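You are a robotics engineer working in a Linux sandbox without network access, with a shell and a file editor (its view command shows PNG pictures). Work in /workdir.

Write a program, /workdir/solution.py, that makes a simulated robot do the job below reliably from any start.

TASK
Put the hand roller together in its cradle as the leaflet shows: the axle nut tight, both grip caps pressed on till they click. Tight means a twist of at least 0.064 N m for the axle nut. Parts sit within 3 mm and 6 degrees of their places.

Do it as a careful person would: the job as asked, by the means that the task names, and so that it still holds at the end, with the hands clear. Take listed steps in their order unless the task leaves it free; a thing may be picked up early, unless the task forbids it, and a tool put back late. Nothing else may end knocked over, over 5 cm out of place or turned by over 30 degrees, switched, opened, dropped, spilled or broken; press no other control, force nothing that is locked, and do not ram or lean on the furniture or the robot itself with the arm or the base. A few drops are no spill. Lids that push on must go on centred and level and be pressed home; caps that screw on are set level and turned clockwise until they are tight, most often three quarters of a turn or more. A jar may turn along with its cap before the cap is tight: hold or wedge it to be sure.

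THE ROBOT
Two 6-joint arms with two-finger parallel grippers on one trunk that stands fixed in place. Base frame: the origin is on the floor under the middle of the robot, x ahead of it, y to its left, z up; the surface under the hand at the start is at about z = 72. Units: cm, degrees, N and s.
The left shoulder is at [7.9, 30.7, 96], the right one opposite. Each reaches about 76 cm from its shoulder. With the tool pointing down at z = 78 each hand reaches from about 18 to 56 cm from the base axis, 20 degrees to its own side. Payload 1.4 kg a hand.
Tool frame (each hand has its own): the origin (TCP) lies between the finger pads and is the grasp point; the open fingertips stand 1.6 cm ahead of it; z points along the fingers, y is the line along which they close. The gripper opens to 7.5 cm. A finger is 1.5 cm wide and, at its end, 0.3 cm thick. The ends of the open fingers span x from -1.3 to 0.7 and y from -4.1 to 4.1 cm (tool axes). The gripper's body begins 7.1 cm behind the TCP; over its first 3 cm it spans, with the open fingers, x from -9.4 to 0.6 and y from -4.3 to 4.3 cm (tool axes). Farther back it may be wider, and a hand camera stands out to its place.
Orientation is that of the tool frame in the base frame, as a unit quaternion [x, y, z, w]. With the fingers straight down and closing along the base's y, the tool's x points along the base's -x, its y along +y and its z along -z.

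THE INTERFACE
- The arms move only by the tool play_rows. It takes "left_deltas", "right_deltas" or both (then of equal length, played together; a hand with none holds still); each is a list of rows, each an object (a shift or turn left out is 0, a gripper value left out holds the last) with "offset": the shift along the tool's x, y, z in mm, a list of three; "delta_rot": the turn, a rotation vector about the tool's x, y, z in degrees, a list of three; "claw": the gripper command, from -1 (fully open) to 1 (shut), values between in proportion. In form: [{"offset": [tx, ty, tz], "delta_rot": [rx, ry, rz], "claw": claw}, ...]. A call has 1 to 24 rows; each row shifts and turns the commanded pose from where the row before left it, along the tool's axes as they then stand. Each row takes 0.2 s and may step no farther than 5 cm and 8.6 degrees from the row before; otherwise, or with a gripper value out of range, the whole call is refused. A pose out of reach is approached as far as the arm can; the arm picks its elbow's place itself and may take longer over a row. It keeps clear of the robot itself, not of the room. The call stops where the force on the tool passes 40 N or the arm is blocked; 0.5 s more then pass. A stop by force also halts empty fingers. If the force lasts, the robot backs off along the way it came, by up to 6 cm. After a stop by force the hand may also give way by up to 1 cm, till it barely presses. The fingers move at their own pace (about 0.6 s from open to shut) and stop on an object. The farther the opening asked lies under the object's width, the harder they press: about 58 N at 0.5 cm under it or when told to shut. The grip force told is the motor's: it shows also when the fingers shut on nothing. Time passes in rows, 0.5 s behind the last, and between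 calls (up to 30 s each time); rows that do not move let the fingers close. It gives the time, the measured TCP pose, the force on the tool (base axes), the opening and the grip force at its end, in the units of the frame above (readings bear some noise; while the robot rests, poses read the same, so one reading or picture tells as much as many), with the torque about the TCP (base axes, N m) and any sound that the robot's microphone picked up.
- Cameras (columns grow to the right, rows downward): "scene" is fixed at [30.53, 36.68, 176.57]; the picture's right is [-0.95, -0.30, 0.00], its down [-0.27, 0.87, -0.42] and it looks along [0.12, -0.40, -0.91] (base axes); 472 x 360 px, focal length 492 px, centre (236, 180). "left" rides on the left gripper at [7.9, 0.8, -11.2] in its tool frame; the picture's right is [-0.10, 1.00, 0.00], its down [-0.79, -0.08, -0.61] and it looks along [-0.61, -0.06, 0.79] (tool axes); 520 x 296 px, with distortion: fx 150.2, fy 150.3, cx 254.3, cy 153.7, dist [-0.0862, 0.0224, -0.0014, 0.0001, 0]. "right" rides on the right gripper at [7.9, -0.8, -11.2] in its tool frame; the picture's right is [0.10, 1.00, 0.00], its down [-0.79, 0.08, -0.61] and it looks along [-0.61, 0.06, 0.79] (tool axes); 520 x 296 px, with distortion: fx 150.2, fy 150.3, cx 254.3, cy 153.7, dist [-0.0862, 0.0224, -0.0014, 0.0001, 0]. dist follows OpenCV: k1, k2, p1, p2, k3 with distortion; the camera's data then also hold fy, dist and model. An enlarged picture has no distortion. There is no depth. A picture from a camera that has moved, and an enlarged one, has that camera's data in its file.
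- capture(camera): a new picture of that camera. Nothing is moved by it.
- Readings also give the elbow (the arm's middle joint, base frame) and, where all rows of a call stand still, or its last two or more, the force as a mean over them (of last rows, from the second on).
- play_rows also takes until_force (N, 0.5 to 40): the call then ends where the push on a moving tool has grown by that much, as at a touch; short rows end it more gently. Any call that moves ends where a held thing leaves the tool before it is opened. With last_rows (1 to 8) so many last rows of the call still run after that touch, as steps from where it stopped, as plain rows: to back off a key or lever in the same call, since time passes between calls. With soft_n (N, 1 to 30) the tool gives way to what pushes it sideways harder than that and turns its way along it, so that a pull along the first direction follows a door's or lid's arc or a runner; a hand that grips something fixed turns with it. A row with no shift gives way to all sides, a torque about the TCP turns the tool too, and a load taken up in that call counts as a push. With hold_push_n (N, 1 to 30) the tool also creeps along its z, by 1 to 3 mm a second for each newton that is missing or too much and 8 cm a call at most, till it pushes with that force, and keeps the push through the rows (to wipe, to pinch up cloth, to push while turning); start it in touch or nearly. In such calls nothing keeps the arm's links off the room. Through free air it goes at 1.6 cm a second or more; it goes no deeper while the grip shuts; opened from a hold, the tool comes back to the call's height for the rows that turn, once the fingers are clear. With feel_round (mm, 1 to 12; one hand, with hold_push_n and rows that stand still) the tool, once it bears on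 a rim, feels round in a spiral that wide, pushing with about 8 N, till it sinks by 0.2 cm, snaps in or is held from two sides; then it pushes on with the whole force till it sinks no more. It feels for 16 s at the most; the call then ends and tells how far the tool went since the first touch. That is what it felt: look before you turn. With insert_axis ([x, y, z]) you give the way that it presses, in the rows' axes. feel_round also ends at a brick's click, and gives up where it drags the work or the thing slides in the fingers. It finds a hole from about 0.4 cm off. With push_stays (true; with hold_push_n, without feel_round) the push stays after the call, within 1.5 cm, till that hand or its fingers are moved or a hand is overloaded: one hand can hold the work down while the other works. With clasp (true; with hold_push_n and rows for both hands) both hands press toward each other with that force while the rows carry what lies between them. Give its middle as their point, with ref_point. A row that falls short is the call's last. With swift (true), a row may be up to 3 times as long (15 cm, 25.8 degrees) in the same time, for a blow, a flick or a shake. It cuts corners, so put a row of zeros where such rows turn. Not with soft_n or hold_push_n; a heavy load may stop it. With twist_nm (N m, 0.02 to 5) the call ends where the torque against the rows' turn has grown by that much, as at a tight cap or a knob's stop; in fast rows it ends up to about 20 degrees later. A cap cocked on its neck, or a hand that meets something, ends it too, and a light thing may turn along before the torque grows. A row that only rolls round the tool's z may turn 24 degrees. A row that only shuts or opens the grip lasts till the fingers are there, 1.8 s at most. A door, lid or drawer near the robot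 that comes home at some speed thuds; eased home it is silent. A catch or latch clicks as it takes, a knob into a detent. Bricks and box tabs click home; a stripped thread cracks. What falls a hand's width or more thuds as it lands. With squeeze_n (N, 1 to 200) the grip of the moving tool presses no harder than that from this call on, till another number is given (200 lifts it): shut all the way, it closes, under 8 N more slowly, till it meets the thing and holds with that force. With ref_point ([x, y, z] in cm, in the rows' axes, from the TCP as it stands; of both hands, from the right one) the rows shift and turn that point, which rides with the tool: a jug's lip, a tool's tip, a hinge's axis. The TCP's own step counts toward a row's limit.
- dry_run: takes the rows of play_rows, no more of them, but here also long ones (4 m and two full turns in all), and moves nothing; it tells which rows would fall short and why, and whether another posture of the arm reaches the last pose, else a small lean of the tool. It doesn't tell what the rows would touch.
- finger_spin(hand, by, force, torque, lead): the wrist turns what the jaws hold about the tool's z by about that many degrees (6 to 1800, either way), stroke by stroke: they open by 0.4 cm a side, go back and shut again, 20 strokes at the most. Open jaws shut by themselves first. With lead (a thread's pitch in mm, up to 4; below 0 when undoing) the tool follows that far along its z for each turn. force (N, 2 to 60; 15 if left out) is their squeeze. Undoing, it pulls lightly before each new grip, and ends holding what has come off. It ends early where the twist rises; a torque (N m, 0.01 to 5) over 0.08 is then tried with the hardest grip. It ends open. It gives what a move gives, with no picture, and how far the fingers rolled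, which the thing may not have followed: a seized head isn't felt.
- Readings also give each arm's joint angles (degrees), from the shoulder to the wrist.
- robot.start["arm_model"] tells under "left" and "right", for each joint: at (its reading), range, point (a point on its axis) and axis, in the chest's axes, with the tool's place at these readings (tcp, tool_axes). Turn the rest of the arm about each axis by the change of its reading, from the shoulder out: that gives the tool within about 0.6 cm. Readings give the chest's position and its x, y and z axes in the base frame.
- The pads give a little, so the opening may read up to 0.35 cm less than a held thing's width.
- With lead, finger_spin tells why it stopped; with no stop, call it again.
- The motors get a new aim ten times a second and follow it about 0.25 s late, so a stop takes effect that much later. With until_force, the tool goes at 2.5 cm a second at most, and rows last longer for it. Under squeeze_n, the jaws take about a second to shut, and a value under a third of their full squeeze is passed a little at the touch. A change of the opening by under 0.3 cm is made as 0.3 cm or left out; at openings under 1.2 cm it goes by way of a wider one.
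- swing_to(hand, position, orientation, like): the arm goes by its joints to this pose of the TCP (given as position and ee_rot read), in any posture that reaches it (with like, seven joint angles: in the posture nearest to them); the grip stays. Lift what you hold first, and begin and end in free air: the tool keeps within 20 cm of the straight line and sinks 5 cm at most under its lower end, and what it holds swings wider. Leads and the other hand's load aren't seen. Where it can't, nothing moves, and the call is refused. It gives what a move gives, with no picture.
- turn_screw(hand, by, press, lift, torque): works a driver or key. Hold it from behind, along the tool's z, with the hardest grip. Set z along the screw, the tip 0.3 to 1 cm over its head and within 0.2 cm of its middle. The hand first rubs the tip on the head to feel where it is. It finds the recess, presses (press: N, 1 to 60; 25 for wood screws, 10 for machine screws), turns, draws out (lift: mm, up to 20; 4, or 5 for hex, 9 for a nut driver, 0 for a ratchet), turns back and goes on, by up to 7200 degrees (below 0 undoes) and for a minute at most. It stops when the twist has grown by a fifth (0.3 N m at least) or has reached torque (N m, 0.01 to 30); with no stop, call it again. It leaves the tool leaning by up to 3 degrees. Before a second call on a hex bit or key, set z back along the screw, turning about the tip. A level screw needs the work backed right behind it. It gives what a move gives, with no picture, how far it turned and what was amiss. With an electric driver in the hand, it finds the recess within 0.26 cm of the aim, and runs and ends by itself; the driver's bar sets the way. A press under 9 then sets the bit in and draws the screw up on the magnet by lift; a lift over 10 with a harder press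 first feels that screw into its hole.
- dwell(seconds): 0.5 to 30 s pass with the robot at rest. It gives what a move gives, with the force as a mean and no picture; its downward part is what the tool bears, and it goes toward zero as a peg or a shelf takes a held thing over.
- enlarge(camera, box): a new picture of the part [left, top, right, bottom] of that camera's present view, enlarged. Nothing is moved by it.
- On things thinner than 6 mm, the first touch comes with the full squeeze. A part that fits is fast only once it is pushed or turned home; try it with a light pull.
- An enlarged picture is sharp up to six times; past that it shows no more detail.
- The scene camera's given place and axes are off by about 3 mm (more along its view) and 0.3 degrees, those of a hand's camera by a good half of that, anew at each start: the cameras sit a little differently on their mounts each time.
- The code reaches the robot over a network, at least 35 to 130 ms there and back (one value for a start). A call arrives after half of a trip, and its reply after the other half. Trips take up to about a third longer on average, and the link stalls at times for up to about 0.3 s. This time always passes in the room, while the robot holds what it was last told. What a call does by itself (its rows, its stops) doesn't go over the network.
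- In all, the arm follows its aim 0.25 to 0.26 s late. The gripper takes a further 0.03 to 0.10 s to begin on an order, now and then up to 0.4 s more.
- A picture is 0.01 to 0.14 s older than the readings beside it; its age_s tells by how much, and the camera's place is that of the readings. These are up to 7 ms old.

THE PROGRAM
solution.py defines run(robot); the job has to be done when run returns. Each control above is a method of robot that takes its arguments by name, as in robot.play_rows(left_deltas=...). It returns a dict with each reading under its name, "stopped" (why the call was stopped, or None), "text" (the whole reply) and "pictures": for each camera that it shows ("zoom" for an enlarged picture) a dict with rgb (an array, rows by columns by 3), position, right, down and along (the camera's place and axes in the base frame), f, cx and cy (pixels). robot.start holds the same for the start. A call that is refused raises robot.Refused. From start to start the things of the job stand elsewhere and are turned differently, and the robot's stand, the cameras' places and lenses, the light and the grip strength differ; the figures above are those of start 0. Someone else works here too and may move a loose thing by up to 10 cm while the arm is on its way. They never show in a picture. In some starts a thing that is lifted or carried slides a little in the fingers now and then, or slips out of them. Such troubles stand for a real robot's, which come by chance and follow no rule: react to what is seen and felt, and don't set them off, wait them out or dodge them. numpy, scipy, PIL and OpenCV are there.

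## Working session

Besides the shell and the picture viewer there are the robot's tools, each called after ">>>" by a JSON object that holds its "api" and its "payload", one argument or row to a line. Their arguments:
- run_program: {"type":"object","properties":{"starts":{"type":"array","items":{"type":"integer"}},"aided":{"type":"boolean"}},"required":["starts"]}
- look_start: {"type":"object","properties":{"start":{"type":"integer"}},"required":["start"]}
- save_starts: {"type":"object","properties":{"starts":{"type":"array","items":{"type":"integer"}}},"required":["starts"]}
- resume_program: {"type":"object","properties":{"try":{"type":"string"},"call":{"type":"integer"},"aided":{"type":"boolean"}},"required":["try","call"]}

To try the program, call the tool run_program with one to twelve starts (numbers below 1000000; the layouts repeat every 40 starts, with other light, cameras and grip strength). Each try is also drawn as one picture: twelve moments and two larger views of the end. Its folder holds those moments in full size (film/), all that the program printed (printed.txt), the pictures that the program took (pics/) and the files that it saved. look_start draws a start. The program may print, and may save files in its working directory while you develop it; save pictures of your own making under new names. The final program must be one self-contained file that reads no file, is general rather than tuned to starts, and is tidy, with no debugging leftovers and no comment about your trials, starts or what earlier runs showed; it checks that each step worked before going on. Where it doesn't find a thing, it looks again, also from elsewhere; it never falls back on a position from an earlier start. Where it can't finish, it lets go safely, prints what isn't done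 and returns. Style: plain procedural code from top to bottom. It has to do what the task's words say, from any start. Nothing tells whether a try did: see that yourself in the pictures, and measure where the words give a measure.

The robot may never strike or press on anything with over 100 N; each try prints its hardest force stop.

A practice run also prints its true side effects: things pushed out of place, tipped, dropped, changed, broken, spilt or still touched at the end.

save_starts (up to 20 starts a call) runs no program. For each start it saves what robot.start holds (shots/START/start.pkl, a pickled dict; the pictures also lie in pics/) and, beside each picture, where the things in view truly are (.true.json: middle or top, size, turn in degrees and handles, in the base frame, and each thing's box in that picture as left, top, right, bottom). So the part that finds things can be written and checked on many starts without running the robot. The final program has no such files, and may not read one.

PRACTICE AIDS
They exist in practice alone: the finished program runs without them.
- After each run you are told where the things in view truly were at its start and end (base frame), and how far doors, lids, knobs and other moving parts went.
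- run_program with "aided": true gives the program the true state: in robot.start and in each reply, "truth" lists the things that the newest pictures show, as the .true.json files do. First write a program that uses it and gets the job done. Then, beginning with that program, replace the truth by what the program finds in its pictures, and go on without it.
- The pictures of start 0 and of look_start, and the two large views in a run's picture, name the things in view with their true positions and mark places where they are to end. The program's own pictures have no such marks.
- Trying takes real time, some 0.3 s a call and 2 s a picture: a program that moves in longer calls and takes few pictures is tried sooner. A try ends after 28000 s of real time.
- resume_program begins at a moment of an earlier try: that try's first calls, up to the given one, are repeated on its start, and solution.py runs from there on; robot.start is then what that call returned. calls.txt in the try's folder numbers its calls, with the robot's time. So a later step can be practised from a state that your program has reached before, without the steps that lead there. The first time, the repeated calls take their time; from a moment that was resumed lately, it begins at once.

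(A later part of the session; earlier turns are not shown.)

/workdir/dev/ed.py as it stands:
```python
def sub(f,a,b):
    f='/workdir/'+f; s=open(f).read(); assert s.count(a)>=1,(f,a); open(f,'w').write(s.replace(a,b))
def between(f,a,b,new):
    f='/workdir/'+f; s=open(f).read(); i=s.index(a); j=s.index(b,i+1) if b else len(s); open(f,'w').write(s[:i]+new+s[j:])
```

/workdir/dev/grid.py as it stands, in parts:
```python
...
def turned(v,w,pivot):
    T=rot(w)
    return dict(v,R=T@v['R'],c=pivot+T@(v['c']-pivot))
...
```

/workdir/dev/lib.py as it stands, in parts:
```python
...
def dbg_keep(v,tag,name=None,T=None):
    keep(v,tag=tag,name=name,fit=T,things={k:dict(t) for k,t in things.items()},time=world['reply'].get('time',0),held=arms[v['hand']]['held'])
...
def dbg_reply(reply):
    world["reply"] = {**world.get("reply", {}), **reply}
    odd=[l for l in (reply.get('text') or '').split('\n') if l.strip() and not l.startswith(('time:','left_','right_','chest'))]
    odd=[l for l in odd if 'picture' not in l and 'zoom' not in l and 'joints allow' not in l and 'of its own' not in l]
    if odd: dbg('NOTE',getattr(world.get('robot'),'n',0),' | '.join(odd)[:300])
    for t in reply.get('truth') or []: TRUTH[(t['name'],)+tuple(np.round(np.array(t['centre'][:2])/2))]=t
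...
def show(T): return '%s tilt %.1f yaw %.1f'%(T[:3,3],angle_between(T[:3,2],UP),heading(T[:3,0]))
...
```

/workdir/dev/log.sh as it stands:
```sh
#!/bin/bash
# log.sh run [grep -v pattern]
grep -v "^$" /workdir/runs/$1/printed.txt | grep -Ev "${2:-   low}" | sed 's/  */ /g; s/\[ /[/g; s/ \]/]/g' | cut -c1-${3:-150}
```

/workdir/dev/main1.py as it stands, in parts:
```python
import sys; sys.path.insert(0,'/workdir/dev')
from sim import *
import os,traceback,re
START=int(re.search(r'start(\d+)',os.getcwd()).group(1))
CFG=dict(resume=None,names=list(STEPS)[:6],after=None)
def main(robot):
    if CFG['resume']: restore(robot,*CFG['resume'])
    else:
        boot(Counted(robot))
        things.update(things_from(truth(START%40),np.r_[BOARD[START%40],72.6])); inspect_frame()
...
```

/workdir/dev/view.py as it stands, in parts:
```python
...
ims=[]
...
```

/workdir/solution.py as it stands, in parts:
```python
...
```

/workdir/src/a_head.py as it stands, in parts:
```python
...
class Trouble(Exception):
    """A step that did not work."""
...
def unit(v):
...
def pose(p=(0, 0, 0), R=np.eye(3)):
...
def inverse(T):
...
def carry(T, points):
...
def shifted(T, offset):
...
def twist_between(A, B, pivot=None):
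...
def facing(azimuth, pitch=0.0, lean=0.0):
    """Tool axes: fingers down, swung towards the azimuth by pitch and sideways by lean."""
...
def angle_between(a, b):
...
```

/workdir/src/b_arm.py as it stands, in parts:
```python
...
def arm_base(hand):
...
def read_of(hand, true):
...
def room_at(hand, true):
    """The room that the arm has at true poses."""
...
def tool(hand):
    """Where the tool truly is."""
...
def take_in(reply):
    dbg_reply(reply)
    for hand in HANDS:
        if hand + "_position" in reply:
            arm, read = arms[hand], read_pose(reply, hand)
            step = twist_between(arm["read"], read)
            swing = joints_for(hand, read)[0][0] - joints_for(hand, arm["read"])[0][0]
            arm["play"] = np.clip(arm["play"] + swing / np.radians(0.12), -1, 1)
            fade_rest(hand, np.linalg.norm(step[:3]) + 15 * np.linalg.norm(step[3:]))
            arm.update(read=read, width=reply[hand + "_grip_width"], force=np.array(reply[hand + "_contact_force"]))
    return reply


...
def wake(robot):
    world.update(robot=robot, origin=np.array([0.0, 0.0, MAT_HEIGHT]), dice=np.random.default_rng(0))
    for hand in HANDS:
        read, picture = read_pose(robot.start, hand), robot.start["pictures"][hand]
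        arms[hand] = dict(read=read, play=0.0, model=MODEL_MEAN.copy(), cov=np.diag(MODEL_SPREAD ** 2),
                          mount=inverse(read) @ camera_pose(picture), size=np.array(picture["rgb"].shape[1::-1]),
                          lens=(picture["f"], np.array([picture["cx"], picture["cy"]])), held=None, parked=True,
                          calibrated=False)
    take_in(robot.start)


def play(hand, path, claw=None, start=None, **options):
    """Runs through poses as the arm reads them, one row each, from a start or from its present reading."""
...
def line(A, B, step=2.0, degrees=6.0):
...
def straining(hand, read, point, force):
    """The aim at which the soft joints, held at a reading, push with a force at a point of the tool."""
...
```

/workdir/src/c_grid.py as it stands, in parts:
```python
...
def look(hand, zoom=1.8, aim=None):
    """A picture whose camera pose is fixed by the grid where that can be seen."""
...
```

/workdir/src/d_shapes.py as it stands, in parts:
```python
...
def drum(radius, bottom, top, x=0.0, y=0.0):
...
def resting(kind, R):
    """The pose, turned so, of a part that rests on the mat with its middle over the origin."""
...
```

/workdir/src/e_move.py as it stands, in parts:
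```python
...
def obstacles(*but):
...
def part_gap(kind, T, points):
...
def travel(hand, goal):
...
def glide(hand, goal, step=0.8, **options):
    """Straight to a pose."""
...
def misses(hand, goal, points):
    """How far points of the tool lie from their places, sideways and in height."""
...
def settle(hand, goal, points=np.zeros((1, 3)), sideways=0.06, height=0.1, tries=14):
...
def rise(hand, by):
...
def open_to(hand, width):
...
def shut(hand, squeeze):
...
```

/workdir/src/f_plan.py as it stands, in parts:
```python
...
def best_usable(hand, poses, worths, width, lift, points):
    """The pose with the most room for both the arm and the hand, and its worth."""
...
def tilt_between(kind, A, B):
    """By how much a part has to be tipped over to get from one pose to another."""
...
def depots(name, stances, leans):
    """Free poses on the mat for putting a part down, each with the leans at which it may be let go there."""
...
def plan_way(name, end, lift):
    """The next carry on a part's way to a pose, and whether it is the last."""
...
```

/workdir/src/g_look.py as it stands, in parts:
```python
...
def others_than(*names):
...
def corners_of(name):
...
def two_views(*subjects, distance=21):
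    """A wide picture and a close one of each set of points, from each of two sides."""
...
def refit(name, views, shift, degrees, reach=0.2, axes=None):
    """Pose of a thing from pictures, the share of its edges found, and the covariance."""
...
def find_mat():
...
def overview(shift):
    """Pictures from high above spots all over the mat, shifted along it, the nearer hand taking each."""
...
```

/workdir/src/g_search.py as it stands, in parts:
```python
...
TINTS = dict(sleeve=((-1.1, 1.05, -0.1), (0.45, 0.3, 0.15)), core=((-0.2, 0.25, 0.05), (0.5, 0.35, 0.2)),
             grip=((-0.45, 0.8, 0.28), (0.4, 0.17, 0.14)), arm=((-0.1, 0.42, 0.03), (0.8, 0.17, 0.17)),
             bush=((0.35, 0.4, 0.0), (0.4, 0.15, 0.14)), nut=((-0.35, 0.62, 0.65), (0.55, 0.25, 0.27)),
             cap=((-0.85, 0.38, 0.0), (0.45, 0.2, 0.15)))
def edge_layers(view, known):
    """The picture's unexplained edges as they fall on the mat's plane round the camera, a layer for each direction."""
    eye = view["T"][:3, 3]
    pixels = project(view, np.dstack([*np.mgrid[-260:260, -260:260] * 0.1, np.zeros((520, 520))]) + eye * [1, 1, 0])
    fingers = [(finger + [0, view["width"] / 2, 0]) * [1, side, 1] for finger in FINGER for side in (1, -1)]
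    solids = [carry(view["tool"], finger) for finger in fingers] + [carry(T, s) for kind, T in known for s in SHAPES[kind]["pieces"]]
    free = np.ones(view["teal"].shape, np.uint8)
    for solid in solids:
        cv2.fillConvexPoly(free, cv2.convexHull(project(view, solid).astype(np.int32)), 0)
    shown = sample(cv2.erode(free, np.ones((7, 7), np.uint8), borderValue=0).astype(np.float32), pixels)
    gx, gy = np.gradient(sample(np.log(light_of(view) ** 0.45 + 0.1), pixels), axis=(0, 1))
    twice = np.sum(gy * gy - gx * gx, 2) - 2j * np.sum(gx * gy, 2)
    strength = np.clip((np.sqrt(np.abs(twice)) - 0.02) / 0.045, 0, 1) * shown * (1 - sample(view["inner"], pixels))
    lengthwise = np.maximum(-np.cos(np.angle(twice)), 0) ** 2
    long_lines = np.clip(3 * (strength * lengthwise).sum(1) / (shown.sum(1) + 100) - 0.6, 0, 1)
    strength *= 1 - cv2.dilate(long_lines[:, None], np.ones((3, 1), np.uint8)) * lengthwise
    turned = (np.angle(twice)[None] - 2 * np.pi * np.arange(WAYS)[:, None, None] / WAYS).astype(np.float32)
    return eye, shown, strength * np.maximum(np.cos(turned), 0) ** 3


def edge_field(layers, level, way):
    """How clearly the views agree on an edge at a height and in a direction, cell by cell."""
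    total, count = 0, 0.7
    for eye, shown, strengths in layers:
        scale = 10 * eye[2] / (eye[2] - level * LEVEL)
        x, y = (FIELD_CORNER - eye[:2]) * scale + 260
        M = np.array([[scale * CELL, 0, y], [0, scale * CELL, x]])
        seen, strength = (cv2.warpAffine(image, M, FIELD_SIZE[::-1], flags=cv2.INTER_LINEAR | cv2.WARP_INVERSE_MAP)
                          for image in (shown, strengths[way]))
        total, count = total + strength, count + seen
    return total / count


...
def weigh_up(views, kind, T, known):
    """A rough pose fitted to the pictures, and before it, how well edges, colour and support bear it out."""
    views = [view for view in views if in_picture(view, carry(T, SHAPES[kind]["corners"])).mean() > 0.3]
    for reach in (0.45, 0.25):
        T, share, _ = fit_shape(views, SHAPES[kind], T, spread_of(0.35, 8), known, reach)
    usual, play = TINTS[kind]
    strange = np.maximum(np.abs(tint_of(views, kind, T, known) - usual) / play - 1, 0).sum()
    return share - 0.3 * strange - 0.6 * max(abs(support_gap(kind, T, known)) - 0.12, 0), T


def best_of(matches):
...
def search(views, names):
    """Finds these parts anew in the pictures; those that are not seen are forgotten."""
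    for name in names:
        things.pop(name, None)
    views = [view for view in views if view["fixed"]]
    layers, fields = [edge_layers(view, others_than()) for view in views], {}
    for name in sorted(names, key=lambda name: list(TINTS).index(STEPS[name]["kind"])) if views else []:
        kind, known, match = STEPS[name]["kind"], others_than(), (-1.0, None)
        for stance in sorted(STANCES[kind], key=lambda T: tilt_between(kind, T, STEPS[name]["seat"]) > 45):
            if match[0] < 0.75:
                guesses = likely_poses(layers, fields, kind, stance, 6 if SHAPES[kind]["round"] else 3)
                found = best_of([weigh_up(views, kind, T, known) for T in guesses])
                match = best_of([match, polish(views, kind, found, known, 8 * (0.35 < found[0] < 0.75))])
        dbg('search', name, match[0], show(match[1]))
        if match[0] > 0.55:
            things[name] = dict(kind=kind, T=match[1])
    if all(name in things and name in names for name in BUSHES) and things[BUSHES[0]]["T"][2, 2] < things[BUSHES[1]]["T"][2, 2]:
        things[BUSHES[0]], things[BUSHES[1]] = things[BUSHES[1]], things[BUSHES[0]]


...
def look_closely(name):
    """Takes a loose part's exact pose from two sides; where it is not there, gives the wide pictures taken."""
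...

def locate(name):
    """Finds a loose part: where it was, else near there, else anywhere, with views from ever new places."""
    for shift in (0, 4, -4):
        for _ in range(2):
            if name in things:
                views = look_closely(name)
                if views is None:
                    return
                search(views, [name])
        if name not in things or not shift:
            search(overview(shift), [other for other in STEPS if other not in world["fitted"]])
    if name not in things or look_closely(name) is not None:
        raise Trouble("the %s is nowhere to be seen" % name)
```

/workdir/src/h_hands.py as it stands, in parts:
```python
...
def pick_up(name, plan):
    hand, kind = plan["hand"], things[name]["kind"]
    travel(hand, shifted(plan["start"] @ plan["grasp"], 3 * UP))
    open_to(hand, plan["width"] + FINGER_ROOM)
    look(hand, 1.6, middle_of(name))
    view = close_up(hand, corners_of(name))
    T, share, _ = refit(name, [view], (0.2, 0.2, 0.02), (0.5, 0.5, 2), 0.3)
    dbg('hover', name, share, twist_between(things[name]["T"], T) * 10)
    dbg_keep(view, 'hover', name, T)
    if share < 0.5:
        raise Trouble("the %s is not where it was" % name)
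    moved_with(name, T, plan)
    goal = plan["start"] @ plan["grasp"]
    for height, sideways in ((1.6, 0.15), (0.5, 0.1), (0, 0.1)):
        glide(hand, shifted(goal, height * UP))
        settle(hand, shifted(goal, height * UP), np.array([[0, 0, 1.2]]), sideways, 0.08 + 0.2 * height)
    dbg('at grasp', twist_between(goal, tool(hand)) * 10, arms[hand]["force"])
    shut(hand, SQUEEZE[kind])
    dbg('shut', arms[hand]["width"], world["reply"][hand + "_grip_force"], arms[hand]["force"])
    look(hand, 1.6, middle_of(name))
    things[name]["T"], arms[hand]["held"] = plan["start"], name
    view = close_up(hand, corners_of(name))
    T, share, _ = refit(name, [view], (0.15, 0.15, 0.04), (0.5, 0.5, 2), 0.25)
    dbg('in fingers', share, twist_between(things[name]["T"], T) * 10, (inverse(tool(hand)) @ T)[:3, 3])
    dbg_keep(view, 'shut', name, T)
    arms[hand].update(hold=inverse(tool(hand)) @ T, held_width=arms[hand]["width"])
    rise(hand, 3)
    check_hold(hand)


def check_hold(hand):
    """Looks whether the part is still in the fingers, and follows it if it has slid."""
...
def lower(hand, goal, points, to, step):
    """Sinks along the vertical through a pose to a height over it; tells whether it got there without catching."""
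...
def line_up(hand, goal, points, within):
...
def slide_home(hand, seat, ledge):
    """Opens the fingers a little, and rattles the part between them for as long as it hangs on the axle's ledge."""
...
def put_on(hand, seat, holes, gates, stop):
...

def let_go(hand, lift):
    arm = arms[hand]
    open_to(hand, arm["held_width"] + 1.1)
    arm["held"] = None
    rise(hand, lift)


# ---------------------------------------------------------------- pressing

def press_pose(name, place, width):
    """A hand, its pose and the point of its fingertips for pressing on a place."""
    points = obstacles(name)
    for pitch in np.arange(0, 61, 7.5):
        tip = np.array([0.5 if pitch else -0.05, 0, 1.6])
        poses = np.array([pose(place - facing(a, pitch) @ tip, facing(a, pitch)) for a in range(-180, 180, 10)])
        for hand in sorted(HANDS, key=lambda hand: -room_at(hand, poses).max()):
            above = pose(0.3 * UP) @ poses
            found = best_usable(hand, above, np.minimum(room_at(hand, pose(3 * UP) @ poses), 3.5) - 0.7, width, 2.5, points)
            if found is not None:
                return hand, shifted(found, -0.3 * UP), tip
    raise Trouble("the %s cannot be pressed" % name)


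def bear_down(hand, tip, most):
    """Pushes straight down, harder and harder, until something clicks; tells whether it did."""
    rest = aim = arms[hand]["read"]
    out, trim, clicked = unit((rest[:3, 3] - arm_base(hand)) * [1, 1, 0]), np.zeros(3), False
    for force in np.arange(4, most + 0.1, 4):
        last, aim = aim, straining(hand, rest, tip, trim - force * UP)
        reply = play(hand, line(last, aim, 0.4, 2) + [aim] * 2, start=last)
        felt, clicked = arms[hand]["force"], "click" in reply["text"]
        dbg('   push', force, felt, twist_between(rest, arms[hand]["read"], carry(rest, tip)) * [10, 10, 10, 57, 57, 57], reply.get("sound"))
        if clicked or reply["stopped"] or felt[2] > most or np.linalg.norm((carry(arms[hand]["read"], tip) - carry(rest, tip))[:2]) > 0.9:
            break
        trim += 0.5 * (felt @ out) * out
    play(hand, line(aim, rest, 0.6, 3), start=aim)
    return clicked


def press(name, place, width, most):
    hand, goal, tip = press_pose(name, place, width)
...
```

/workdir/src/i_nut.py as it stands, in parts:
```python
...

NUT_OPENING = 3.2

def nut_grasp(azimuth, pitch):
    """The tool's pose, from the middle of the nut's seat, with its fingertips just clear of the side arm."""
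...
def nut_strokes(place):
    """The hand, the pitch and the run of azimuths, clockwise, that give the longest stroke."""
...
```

```bash
cd /workdir; sed -i 's/grep -v "^\$"/grep -v "^ *$"/' dev/log.sh; dev/log.sh 027_start2 xxx| tail -22; dev/log.sh 028_start2 | tail -30; dev/log.sh 029_start2 | tail -42; tail -3 runs/029_start2/calls.txt
```

```text
 617 shut 2.05 15.10 [-1.4 1.2 0.5]
 617 in fingers 0.52 [-0.21 1.55 0.22 0.02 -0.07 -0.] [-0.24 0.02 1.78]
 619 hold 4 0.81 [0.8 -0.14 -1.16] [-0.01 0.51 -0.04] 2.05
 626 hold 7 0.76 [-1.06 -0.11 1.55] [-0.24 4.37 -0.09] 2.05
 627 low 2.41 lag 0.00 [-2.73 0.84] [-0.3 -0.3 -0.3] 2.05
 628 low 1.88 lag 0.06 [-0.96 0.51] [7.4 -9.5 0.] 2.05
 629 low 1.83 lag 0.19 [-0.77 0.76] [-0.1 -0.4 -0.5] 2.05
 630 low 1.51 lag 0.02 [-0.19 0.06] [1.8 -4.1 1.2] 2.05
 644 lined up [0.08 0.01]
 644 CHECKPOINT over 707
 645 low 1.48 lag -0.33 [0.58 0.06] [2.1 -2.4 1.1] 2.05
 646 low 1.39 lag 0.00 [0.05 -0.25] [-0.1 0.4 0.5] 2.05
 647 low 1.21 lag 0.02 [-0.38 -1.01] [5.3 -5.5 1.1] 2.05
 648 low 0.98 lag 0.00 [-0.03 -1.] [-1.1 -0.2 0.4] 2.00
 649 low 0.64 lag 0.00 [-0.45 -0.75] [0.1 -0.8 1.8] 2.00
 650 low 0.63 lag 0.19 [-0.36 -0.91] [0.7 -1.5 1.9] 2.00
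 650 low 0.63 lag 0.38 [-0.3 -0.89] [-0.1 1.3 1.3] 2.00
 651 low 0.60 lag 0.55 [-0.07 -0.59] [-1.6 1.9 2.4] 2.00
 652 low 0.59 lag 0.74 [0.21 -0.59] [-2.6 2.1 2.2] 2.00
 652 hold 7 0.67 [-2.05 -0.67 2.89] [0.04 -9.11 0.02] 2.00
 652 nut at [[-0.1 -0.21 0.26]] 5.83 times; it has an f, cx and cy of its own
 652 CHECKPOINT on 717
 [43.0, 9.1, 82.7] 19.0 0
 785 turned 2.00 -99.96 [0.1 -0.19 0.57] None [-0.02 0.05 -0.02] [-0.02 0.13 0.07] [8.3 -6.3 2.] None
 [43.1, 9.0, 82.7] -121.0 0
 808 turned 2.00 -99.06 [0.17 0.18 0.6] None [-0.02 -0.02 0.01] [-0.01 -0.12 0.1] [-6.3 2.9 1.] None
 [43.1, 9.1, 82.6] 104.0 0
 836 turned 2.00 -99.79 [0.16 0.01 0.44] None [-0.03 0.02 -0.02] [0.05 0.06 0.08] [7.3 -5.7 2.] None
 [43.1, 9.1, 82.6] -32.0 0
 860 turned 2.00 -99.54 [0.05 0.13 0.43] None [0. -0.04 0.04] [-0.05 -0.09 0.1] [-9.6 5.4 -0.6] None
 [43.1, 9.1, 82.5] -166.0 0
time: 860.3
left_position: [43.17, 8.49, 84.73]
left_ee_rot: [0.771, 0.637, 0.018, 0.007]
left_contact_force: [-9.6, 5.4, -0.6]
left_torque: [-0.05, -0.09, 0.1]
left_grip_width: 2.0
left_grip_force: 6.6
left_joint angles: [36.1, 42.3, 0.0, 77.3, 59.1, 91.8, -64.7]
left_elbow: [21.98, 18.39, 115.51]
right_position: [28.91, -40.93, 97.23]
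right_ee_rot: [0.132, 0.991, 0.001, 0.0]
right_contact_force: [0.2, 0.4, -0.4]
right_torque: [-0.01, -0.02, 0.03]
right_grip_width: 7.51
right_grip_force: 0.0
right_joint angles: [-24.0, 5.4, 0.0, 100.7, 73.9, 89.9, -8.8]
right_elbow: [10.11, -31.8, 122.3]
left joints allow a turn about the tool's z of: [50.0, -190.0]
chest position: [-0.01, -0.02, 96.01]
chest axes: [[1.0, 0.0, 0.0], [0.0, 1.0, 0.0], [0.0, 0.0, 1.0]]
 869 CHECKPOINT turned 819
 869 CHECKPOINT end 819
 886 1 [0.04 0.04 0.09] 8 0.10 2.00 2.00 to -99 None [-0.01 -0.06 0.09] None [43.1, 9.1, 82.5] 59.00
 910 1 [0.04 0.17 -0.06] 8 0.10 2.00 2.00 to -99 None [0.16 0.09 0.07] None [43.1, 9.1, 82.5] -76.00
 935 2 [0.05 0.04 0.04] 8 0.10 2.00 2.00 to -100 None [-0.09 0.03 -0.04] None [43.1, 9.1, 82.4] 149.00
 959 1 [-0. 0.08 -0.07] 8 0.10 2.00 2.00 to -99 None [-0.03 0.06 -0.01] None [43.1, 9.1, 82.4] 14.00
 981 1 [-0.08 0.04 -0.] 8 0.10 2.00 2.00 to -99 None [-0.05 -0.02 0.06] None [43.1, 9.1, 82.4] -121.00
 1006 4 [0.1 0.08 0.07] 8 0.10 0.03 0.03 to -100 None [0.06 0.04 0.07] None [43.1, 9.1, 82.4] -119.00
 1030 1 [-0.15 0.07 -0.12] 8 0.10 2.00 2.00 to -99 None [0.07 0.08 0.1] None [43.1, 9.1, 82.3] 104.00
 1052 1 [-0.1 0.04 0.01] 8 0.10 2.00 2.00 to -99 None [-0.02 0.05 0.06] None [43.1, 9.1, 82.3] -31.00
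 1075 1 [0.01 0.19 -0.01] 8 0.10 2.00 2.00 to -99 None [0.03 0.02 0.06] None [43.1, 9.1, 82.2] -166.00
 1098 1 [-0.11 0.08 0.08] 8 0.10 2.00 2.02 to -99 None [0.01 0.04 0.11] None [43.1, 9.1, 82.2] 62.00
 1113 2 [-0.04 0.1 -0.12] 8 0.10 2.00 1.54 to 36 stopped in row 3 (left hand): the held thing left the tool; the commanded pose is now the measured on
 1115 CHECKPOINT x1 910
 1132 2 [-0.04 -0. 0.1] 8 0.10 2.00 2.05 to -100 None [0.02 -0.19 0.03] None [43.1, 9.1, 82.2] 54.00
 1140 CHECKPOINT x2 919
 1153 1 [-0.04 0.06 0.01] 8 0.20 2.08 0.00 to -75 stopped in row 24 (left hand): the held thing left the tool; the commanded pose is now the measured 
 1161 CHECKPOINT x3 925
 1175 5 [0.19 -0.01 0.08] 15 0.20 2.08 2.05 to -99 None [0. -0.19 0.09] None [43.1, 9.1, 82.2] 49.00
 1184 CHECKPOINT x4 937
 1192 1 [0.01 -0. -0.03] 15 0.30 2.08 0.22 to -29 stopped in row 17 (left hand): the held thing left the tool; the commanded pose is now the measured 
 1197 CHECKPOINT x5 943
 1208 3 [-0.07 0.04 -0.1] 30 0.30 2.05 0.00 to -75 stopped in row 24 (left hand): the held thing left the tool; the commanded pose is now the measured
 1215 CHECKPOINT x6 951
 1225 1 [-0.11 0.14 -0.03] 30 0.50 2.05 0.00 to -54 stopped in row 21 (left hand): the held thing left the tool; the commanded pose is now the measure
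 1231 CHECKPOINT x7 957
 1238 1 [-0.06 0.08 0.07] 58 0.80 2.02 0.00 to -39 stopped in row 18 (left hand): the held thing left the tool; the commanded pose is now the measured
 1244 CHECKPOINT x8 963
 1252 1 [-0.01 0.04 -0.01] 58 2 1.92 0.00 to -48 stopped in row 20 (left hand): the held thing left the tool; the commanded pose is now the measured o
 1258 CHECKPOINT x9 969
967 1251.8 s enlarge
968 1253.2 s play_rows
969 1257.5 s play_rows
```

```bash
cd /workdir; for d in runs/018_start* runs/011_start*; do echo $d $(stat -c '%y' $d/solution.py $d/log.pkl $d/printed.txt $d/film.png 2>/dev/null| cut -c12-19) $(tail -1 $d/calls.txt); done; ls -la --time-style=full-iso runs/018_start2/pics | awk '{print $7,$9}' | sed -n '4p;$p'; ls -la --time-style=full-iso runs/018_start17/pics | awk '{print $7,$9}' | sed -n '4p;$p'; free -g
```

```text
runs/018_start10 18:00:19 18:01:08 18:01:08 00:00:00 36 59.2 s enlarge
runs/018_start11 17:59:53 18:00:45 18:00:45 00:00:00 37 62.1 s enlarge
runs/018_start13 18:00:45 18:01:34 18:01:34 00:00:00 37 63.5 s enlarge
runs/018_start14 17:59:55 18:00:46 18:00:46 00:00:00 36 58.7 s enlarge
runs/018_start17 18:00:20 18:01:11 18:01:11 00:00:00 38 62.7 s enlarge
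runs/018_start2 18:00:42 18:01:30 18:01:30 00:00:00 36 61.8 s enlarge
runs/018_start4 18:00:15 18:01:05 18:01:05 00:00:00 38 60.6 s enlarge
runs/018_start6 17:59:55 18:00:48 18:00:48 00:00:00 37 62.9 s enlarge
runs/018_start8 18:00:21 18:01:08 18:01:08 00:00:00 37 58.9 s enlarge
runs/018_start9 17:59:54 18:00:33 18:00:33 00:00:00 26 46.4 s play_rows
runs/011_start0 14:14:30 14:14:42 14:14:30 00:00:00 14 13.7 s enlarge
runs/011_start1 14:14:30 14:14:42 14:14:31 00:00:00 14 14.0 s enlarge
runs/011_start10 14:14:49 14:14:59 14:14:49 00:00:00 14 13.3 s enlarge
runs/011_start13 14:14:53 14:15:03 14:14:53 00:00:00 14 14.3 s enlarge
runs/011_start14 14:14:51 14:15:01 14:14:52 00:00:00 14 12.5 s enlarge
runs/011_start15 14:14:52 14:15:02 14:14:52 00:00:00 14 13.2 s enlarge
runs/011_start17 14:14:30 14:14:42 14:14:30 00:00:00 14 13.7 s enlarge
runs/011_start2 14:14:26 14:14:37 14:14:26 00:00:00 14 13.4 s enlarge
runs/011_start4 14:14:01 14:14:11 14:14:01 00:00:00 14 12.9 s enlarge
runs/011_start41 14:14:05 14:14:18 14:14:06 00:00:00 14 12.5 s enlarge
runs/011_start44 14:14:06 14:14:18 14:14:06 00:00:00 14 13.7 s enlarge
runs/011_start5 14:14:06 14:14:20 14:14:06 00:00:00 14 13.7 s enlarge
00:00:00.000000000 000_left.json
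00:00:00.000000000 045_zoom.png
00:00:00.000000000 000_left.json
00:00:00.000000000 047_zoom.png
               total        used        free      shared  buff/cache   available
Mem:               3           0           3           0           0           3
Swap:              0           0           0
```

```bash
cd /workdir/dev; python3 view.py 029_start2 nut "" "4:16"
```

```text
12
```

View /workdir/pics/a.png

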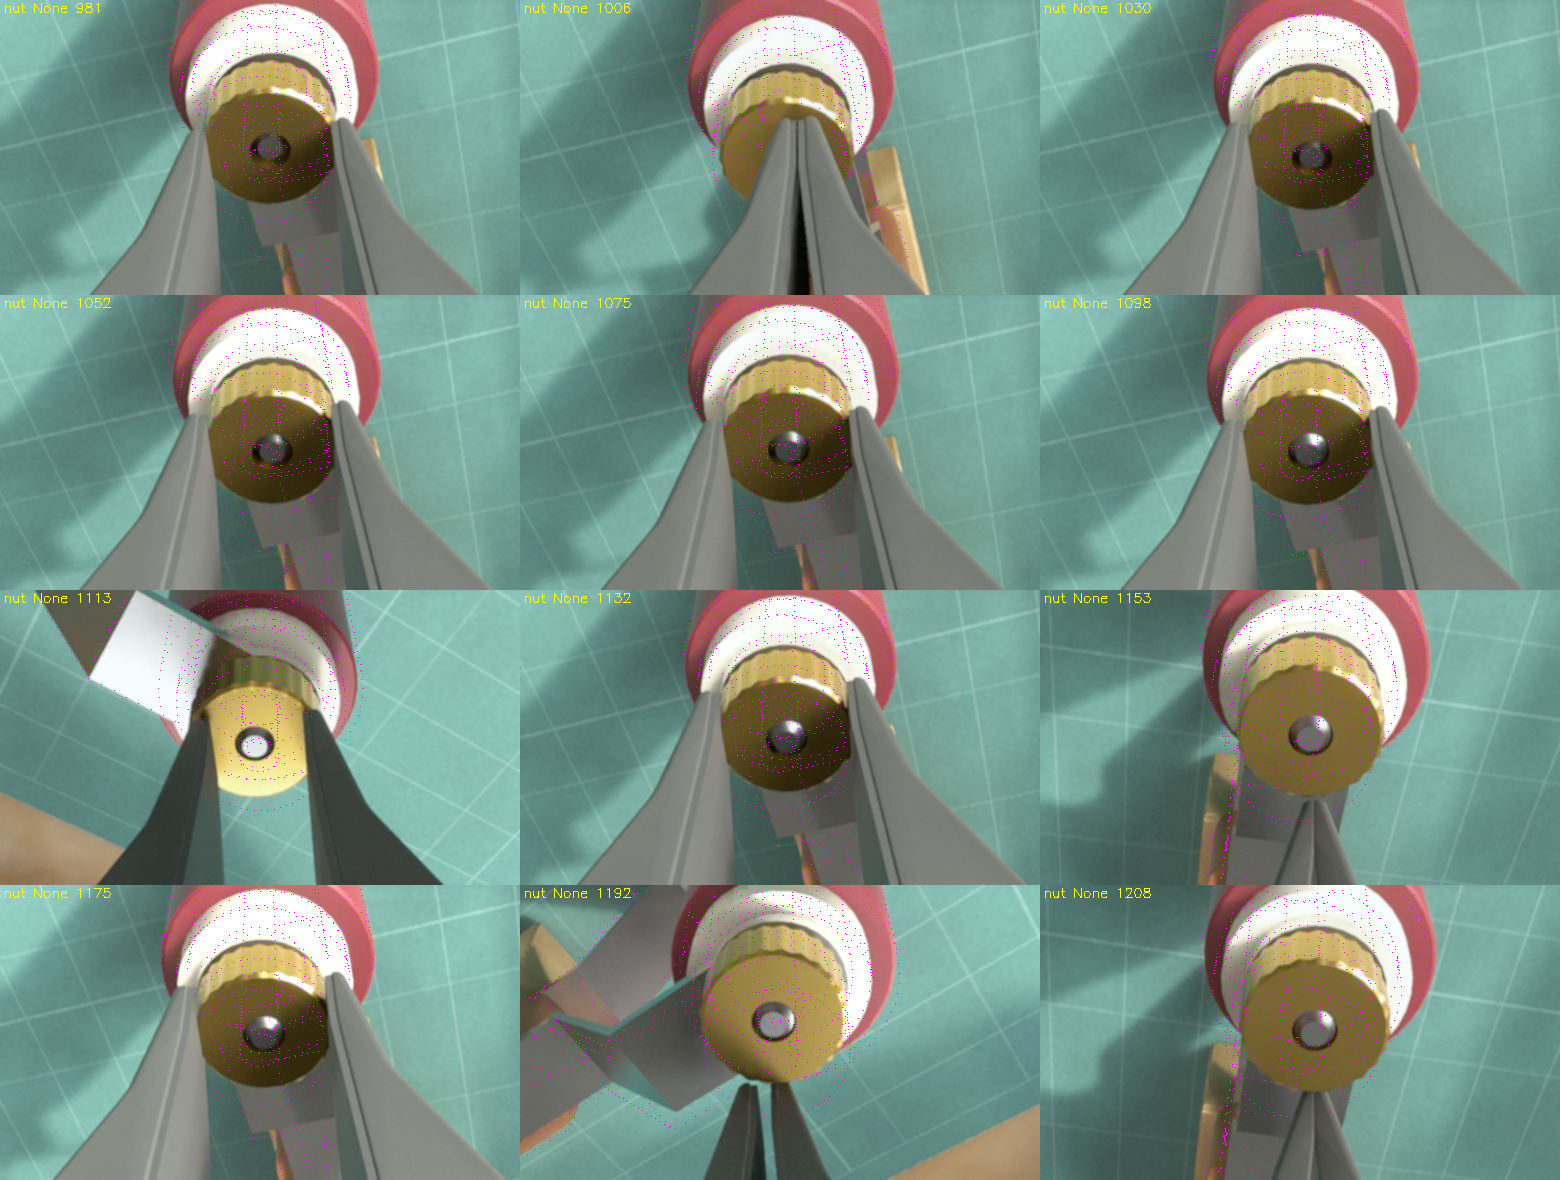

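```bash
cd /workdir; grep -h NOTE runs/03*/printed.txt | sort | uniq | head; cat > /tmp/e1.py <<'EOF'
import sys; sys.path.insert(0,'/workdir/dev')
from ed import *
# ---- sounds
sub('src/b_arm.py','''    dbg_reply(reply)
''','''    dbg_reply(reply)
    world["clicks"] += any(line.startswith("heard") and ("snap" in line or "click" in line) for line in reply["text"].splitlines())
''')
sub('src/b_arm.py','dice=np.random.default_rng(0))','dice=np.random.default_rng(0), clicks=0, fitted=[])')
# ---- search
sub('src/g_search.py','''    return eye, shown, strength * np.maximum(np.cos(turned), 0) ** 3''','''    return eye, shown, np.uint8(255 * strength * np.maximum(np.cos(turned), 0) ** 3)''')
sub('src/g_search.py','total, count = total + strength, count + seen','total, count = total + strength / np.float32(255), count + seen')
sub('src/g_search.py','''    usual, play = TINTS[kind]
''','''    usual, play = TINTS[kind]
    middle = SHAPES[kind]["middle"]
    if any(other == kind and np.linalg.norm(carry(T, middle) - carry(place, middle)) < 1.1 for other, place in known):
        return 0.0, T
''')
sub('src/g_search.py','match = STEPS[name]["kind"], others_than(), (-1.0, None)','match = STEPS[name]["kind"], others_than(), (-1.0, np.eye(4))')
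between('src/g_search.py','def locate(name):',None,'''def locate(name):
    """Finds a loose part: where it was, else near there, else anywhere, with views from ever new places."""
    for shift in (3, -3, 6, None):
        for _ in range(2):
            if name in things:
                views = look_closely(name)
                if views is None:
                    return
                search(views, [name])
        if shift is not None:
            search(overview(shift), [other for other in STEPS if other not in world["fitted"]])
    raise Trouble("the %s is nowhere to be seen" % name)
''')
# ---- hands
sub('src/h_hands.py','''    rise(hand, 3)
    check_hold(hand)
''','''    lift_clear(hand)
    check_hold(hand)


def lift_clear(hand):
    """Raises the held part off the mat, or off the axle or the pins."""
    arm = arms[hand]
    kind, T = things[arm["held"]]["kind"], tool(hand) @ arm["hold"]
    frame = obstacles(*[name for name in things if name != "frame"])
    rise(hand, max([3] + [z + 1.5 for z in range(11) if part_gap(kind, shifted(T, z * UP), frame) < 0]))
''')
between('src/h_hands.py','def let_go(hand, lift):','def bear_down','''def let_go(hand, lift):
    arm = arms[hand]
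    open_to(hand, arm["held_width"] + 1.1)
    arm["held"] = None
    rise(hand, lift)


# ---------------------------------------------------------------- putting down

def come_to_rest(kind, T):
    """The pose into which a part settles when it is let go on the mat."""
    options = [(angle_between(stance[2, :3], turned[2, :3]), turned, stance) for stance in STANCES[kind] for turned in T @ GRASPS[kind]["turns"]]
    angle, T, stance = min(options, key=lambda option: option[0])
    R = rot(unit(np.cross(T[:3, :3] @ stance[2, :3], UP)) * np.radians(angle)) @ T[:3, :3]
    return shifted(resting(kind, R), carry(T, SHAPES[kind]["middle"]) * [1, 1, 0])


def put_down(hand, end):
    arm = arms[hand]
    thing = things[arm["held"]]
    travel(hand, shifted(end @ inverse(arm["hold"]), 2.5 * UP))
    look(hand, 1.6)
    lower(hand, end @ inverse(arm["hold"]), carry(arm["hold"], [SHAPES[thing["kind"]]["middle"]]), -0.1, 0.5)
    thing["T"] = come_to_rest(thing["kind"], tool(hand) @ arm["hold"])
    let_go(hand, 3)


def set_aside(hand):
    """Puts the held part down on a free spot, standing as it now hangs."""
    arm = arms[hand]
    name, kind = arm["held"], things[arm["held"]]["kind"]
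    stance = min(STANCES[kind], key=lambda T: tilt_between(kind, tool(hand) @ arm["hold"], T))
    poses = depots(name, [stance], [0]).reshape(-1, 4, 4) @ inverse(arm["hold"])
    room = np.minimum(room_at(hand, poses), room_at(hand, pose(3 * UP) @ poses))
    worths = np.where(room > 0, np.minimum(room - AMPLE_ROOM, 0) - 2 * poses[:, 2, 2], -np.inf)
    T, worth = best_usable(hand, poses, worths, arm["held_width"] + 1.1, 3.0, obstacles(name))
    if worth == -np.inf:
        raise Trouble("there is no room to put the %s down" % name)
    put_down(hand, T @ arm["hold"])


def free_hands():
    """After a mishap, leaves both hands empty and up in the air; a part that was lost is forgotten."""
    take_in(world["robot"].dwell(seconds=1))
    for hand, arm in arms.items():
        if arm["held"] and arm["width"] > arm["held_width"] - 0.6:
            lift_clear(hand)
            set_aside(hand)
        elif not arm["parked"]:
            open_to(hand, arm["width"] + 1.2)
            things.pop(arm["held"], None)
            arm["held"] = None
            if tool(hand)[2, 3] < AXLE_TOP + 3:
                rise(hand, AXLE_TOP + 3 - tool(hand)[2, 3])


# ---------------------------------------------------------------- pressing

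def press_pose(name, place, width):
    """A hand, its pose and the point of its fingertips for pressing on a place."""
    points = obstacles(name)
    for pitch in np.arange(0, 61, 7.5):
        tip, options = np.array([0.5 if pitch else -0.05, 0, 1.6]), []
        poses = np.array([pose(place + 0.3 * UP - facing(a, pitch) @ tip, facing(a, pitch)) for a in range(-180, 180, 10)])
        for hand in HANDS:
            room = np.minimum(room_at(hand, poses), room_at(hand, pose(3 * UP) @ poses))
            worths = np.where(room > 0.7, np.minimum(room - AMPLE_ROOM, 0) - arms[hand]["parked"], -np.inf)
            options.append((hand, *best_usable(hand, poses, worths, width, 2.5, points)))
        hand, T, worth = max(options, key=lambda option: option[2])
        if worth > -np.inf:
            return hand, shifted(T, -0.3 * UP), tip
    raise Trouble("the %s cannot be pressed" % name)


''')
between('src/h_hands.py','def bear_down',None,'''def bear_down(hand, tip, most, clicks):
    """Pushes straight down, harder and harder, until something has clicked or a force is reached."""
    rest = aim = arms[hand]["read"]
    out, trim = unit((rest[:3, 3] - arm_base(hand)) * [1, 1, 0]), np.zeros(3)
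    for force in np.arange(4, most + 0.1, 4):
        last, aim = aim, straining(hand, rest, tip, trim - force * UP)
        reply = play(hand, line(last, aim, 0.4, 2) + [aim] * 2, start=last)
        felt, skid = arms[hand]["force"], np.linalg.norm((carry(arms[hand]["read"], tip) - carry(rest, tip))[:2])
        dbg('   push', force, felt, twist_between(rest, arms[hand]["read"], carry(rest, tip)) * [10, 10, 10, 57, 57, 57])
        if reply["stopped"]:
            return
        if world["clicks"] > clicks or felt[2] > most or skid > 0.9:
            break
        trim += 0.5 * (felt @ out) * out
    play(hand, line(aim, rest, 0.6, 3), start=aim)


def press(name, place, width, most):
    hand, goal, tip = press_pose(name, place, width)
    clicks = world["clicks"]
    dbg('PRESS', name, hand, goal[:3, 2], most)
    travel(hand, shifted(goal, 2.5 * UP))
    look(hand, 1.6, place)
    open_to(hand, width)
    lower(hand, goal, tip[None], 0.7, 0.6)
    line_up(hand, shifted(goal, 0.5 * UP), tip[None], 0.08)
    lower(hand, goal, tip[None], -1.0, 0.2)
    bear_down(hand, tip, most, clicks)
    rise(hand, 2.5)
''')
open('/workdir/src/i_nut.py','a').write('''

def turn_once(hand, poses, nut):
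    """Grips the nut and turns it along these poses; gives the angle, and whether it resisted with a tight nut's twist."""
    arm, points = arms[hand], carry(inverse(poses[0]), [nut])
    glide(hand, poses[0])
    look(hand, 1.6)
    settle(hand, poses[0], points, 0.15, 0.1)
    shut(hand, NUT_SQUEEZE)
    gripped = arm["width"] > 1.7
    dbg('   nut grip', misses(hand, poses[0], points), arm["width"], world["reply"][hand + "_torque"])
    reply = play(hand, [read_of(hand, shifted(T, -0.15 * UP)) for T in poses[:len(poses) if gripped else 1]], twist_nm=NUT_TWIST)
    reached = min(range(len(poses)), key=lambda k: angle_between(poses[k][:3, 1], tool(hand)[:3, 1]))
    resisted = gripped and arm["width"] > 1.7 and bool(reply["stopped"])
    dbg('   nut turn', 5 * reached, reply["stopped"], arm["width"], world["reply"][hand + "_torque"], arm["force"], carry(tool(hand), points)[0] - nut)
    open_to(hand, NUT_OPENING)
    play(hand, line(arm["read"], read_of(hand, shifted(poses[reached], 0.5 * UP)), 0.8, 4)
         + [read_of(hand, shifted(T, 0.5 * UP)) for T in poses[reached::-1]])
    return 5 * reached, resisted


def run_nut_down(height):
    """Turns the nut, which stands that high over its seat, until it resists twice running; tells whether it did."""
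    place = carry(things["frame"]["T"], STEPS["nut"]["seat"][:3, 3])
    hand, pitch, azimuths = nut_strokes(place)
    dbg('NUT', hand, pitch, azimuths[0], azimuths[-1], height)
    poses = [shifted(nut_grasp(azimuth, pitch), place) for azimuth in azimuths]
    travel(hand, shifted(poses[0], 2.5 * UP))
    open_to(hand, NUT_OPENING)
    look(hand, 1.6)
    glide(hand, shifted(poses[0], 0.8 * UP))
    to_go, resisted = 360 * (height / NUT_LEAD + 1.5), 0
    while to_go > 0 and resisted < 2:
        angle, firm = turn_once(hand, poses, place + 0.5 * UP)
        to_go, resisted = to_go - max(angle, 45), (resisted + 1) * firm
    rise(hand, 2.5)
    return resisted == 2
''')
sub('src/i_nut.py','NUT_OPENING = 3.2','NUT_OPENING, NUT_LEAD = 3.2, 0.1\nNUT_SQUEEZE, NUT_TWIST = 22, 0.085')
sub('src/k_job.py','''"nut": step("nut", pose([0, 0, 9]), [(0, 0, 9)], [], []),''','''"nut": step("nut", pose([0, 0, 9]), [(0, 0, 9)], [(1.2, 0.8, 0.1)], [], 0.55),''')
between('src/k_job.py','def inspect_frame',None,'''def inspect_frame():
    """Measures the frame anew, and gives the close pictures taken."""
    tips = [carry(things["frame"]["T"], drum(1.0, z - 1.5, z + 0.5, x)) for x, z in [(0, AXLE_TOP)] + [(x, PIN_TOP) for x in PIN_AT]]
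    views = [view for view in two_views(corners_of("frame"), *tips, distance=22) if "fixed" not in view]
    for reach in (0.2,) if world["fitted"] else (0.4, 0.2):
        things["frame"]["T"], share, _ = refit("frame", views, (0.1, 0.1, 0.03), (0.2, 0.5, 0.5), reach)
    dbg('frame', share, show(things["frame"]["T"]))
    dbg_keep(views[0], 'two', 'frame', things["frame"]["T"])
    return views


def height_over_seat(name):
    """How far a part stands above its seat, by the fit that explains the pictures best."""
    step, fits = STEPS[name], []
    things[name] = dict(kind=step["kind"], T=things["frame"]["T"] @ step["seat"])
    views = inspect_frame()
    seat = things["frame"]["T"] @ step["seat"]
    for height in [*np.arange(0, 1.7, 0.2), step["ledge"]]:
        things[name]["T"] = shifted(seat, height * UP)
        fits.append(refit(name, views, 0.12, 2, 0.25))
    things[name]["T"], share, _ = max(fits, key=lambda fit: fit[1])
    miss = carry(things[name]["T"], step["holes"]) - carry(seat, step["holes"])
    dbg('seated', name, np.array([f[1] for f in fits]), miss.ravel())
    dbg_keep(views[1 + (name == 'near cap') + 2 * (name == 'far cap')], 'seat', name, things[name]["T"])
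    dbg_keep(views[5 + (name == 'near cap') + 2 * (name == 'far cap')], 'seat', name, things[name]["T"])
    if share < 0.5 or np.abs(miss[:, :2]).max() > 0.35:
        del things[name]
        raise Trouble("the %s is not on the frame" % name)
    return miss[:, 2].max()


def fetch(name):
    """Takes a loose part, regrasping it on the mat if need be; gives the hand and the seat as turned for that grasp."""
    step = STEPS[name]
    for _ in range(5):
        locate(name)
        plan, last = plan_way(name, shifted(seat_of(name), step["stop"] * UP), step["gates"][0][0] + 1.6 - step["stop"])
        dbg('PLAN', name, last, plan["hand"], plan["worth"], (plan["start"] @ plan["grasp"])[:3, 2], (plan["end"] @ plan["grasp"])[:3, 2], plan["end"][:3, 3])
        pick_up(name, plan)
        if last:
            return plan["hand"], shifted(plan["end"], -step["stop"] * UP)
        put_down(plan["hand"], plan["end"])
    raise Trouble("the %s cannot be gripped as it has to be" % name)


def place_part(name):
    step = STEPS[name]
    hand, seat = fetch(name)
    world.update(clicks=0, near_seat=True)
    put_on(hand, seat, carry(inverse(seat) @ seat_of(name), step["holes"]), step["gates"], step["stop"])
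    slide_home(hand, seat, step["ledge"])
    let_go(hand, max(2.5, 11.5 - tool(hand)[2, 3]))


def press_home(name):
    """Presses a part ever harder until it is seen on its seat, a cap until it has clicked as well."""
    step = STEPS[name]
    is_cap = step["kind"] == "cap"
    for most in (24, 28, 32, None) if is_cap else (8, 16, 28, None):
        height = height_over_seat(name)
        if (world["clicks"] and height < 0.3) if is_cap else height < 0.15:
            return
        if height > 2:
            break
        for point, width in step["presses"] if most else []:
            press(name, carry(things[name]["T"], point), width, most)
    world["near_seat"] = False
    raise Trouble("the %s does not go down to its seat" % name)


def tighten_nut():
    height = height_over_seat("nut")
    for _ in range(3):
        resisted = run_nut_down(max(height, 0))
        height = height_over_seat("nut")
        if resisted and height < 0.2:
            return
    raise Trouble("the nut does not get tight")


def fit_part(name):
    """Carries out one step, starting over from where things then are after each mishap."""
    world["near_seat"] = False
    for attempt in range(8):
        dbg_checkpoint(name)
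        try:
            if attempt:
                free_hands()
            if not world["near_seat"] or name in things and np.linalg.norm((things[name]["T"] - seat_of(name))[:2, 3]) > 3:
                world["near_seat"] = False
                place_part(name)
            tighten_nut() if name == "nut" else press_home(name)
            world["fitted"].append(name)
            return
        except (Trouble, world["robot"].Refused) as trouble:
            print("Trying again:", trouble)
    raise Trouble("the %s could not be fitted" % name)


def withdraw():
    """Lets go of whatever is still held, as low as can be, and takes both hands away."""
    for action, *hand in [(free_hands,), (free_hands,)] + [(action, hand) for hand in HANDS for action in (drop_off, park)]:
        try:
            action(*hand)
        except (Trouble, world["robot"].Refused) as trouble:
            print("While withdrawing:", trouble)


def run(robot):
    wake(robot)
    try:
        find_mat()
        search(overview(0), list(STEPS))
        inspect_frame()
        for name in STEPS:
            fit_part(name)
    except (Trouble, robot.Refused) as trouble:
        print("Giving up:", trouble)
    withdraw()
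    left = [name for name in STEPS if name not in world["fitted"]]
    print("Not done: " + ", ".join(left) if left else "The roller is together, its nut tight and both caps clicked on.")
''')
EOF
python3 /tmp/e1.py
```

```text
 1184 NOTE 937 left joints allow a turn about the tool's z of: [190.0, -50.0] {"left joints allow a turn about the tool's z of": '[190.0, -50.0]'}
 1185 NOTE 938 left joints allow a turn about the tool's z of: [190.0, -50.0] {"left joints allow a turn about the tool's z of": '[190.0, -50.0]'}
 1187 NOTE 939 left joints allow a turn about the tool's z of: [160.0, -80.0] {"left joints allow a turn about the tool's z of": '[160.0, -80.0]'}
 1189 NOTE 940 left joints allow a turn about the tool's z of: [160.0, -80.0] {"left joints allow a turn about the tool's z of": '[160.0, -80.0]'}
 1189 NOTE 941 1.47 times; it has an f, cx and cy of its own {'1.47 times; it has an f, cx and cy of its own': ''}
 1189 NOTE 942 3.44 times; it has an f, cx and cy of its own {'3.44 times; it has an f, cx and cy of its own': ''}
 1189 NOTE 943 5.55 times; it has an f, cx and cy of its own {'5.55 times; it has an f, cx and cy of its own': ''}
 1189 NOTE 944 5.83 times; it has an f, cx and cy of its own {'5.83 times; it has an f, cx and cy of its own': ''}
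 1189 NOTE 945 5.58 times; it has an f, cx and cy of its own {'5.58 times; it has an f, cx and cy of its own': ''}
 1193 NOTE 946 left joints allow a turn about the tool's z of: [70.0, -160.0] {"left joints allow a turn about the tool's z of": '[70.0, -160.0]'}
```

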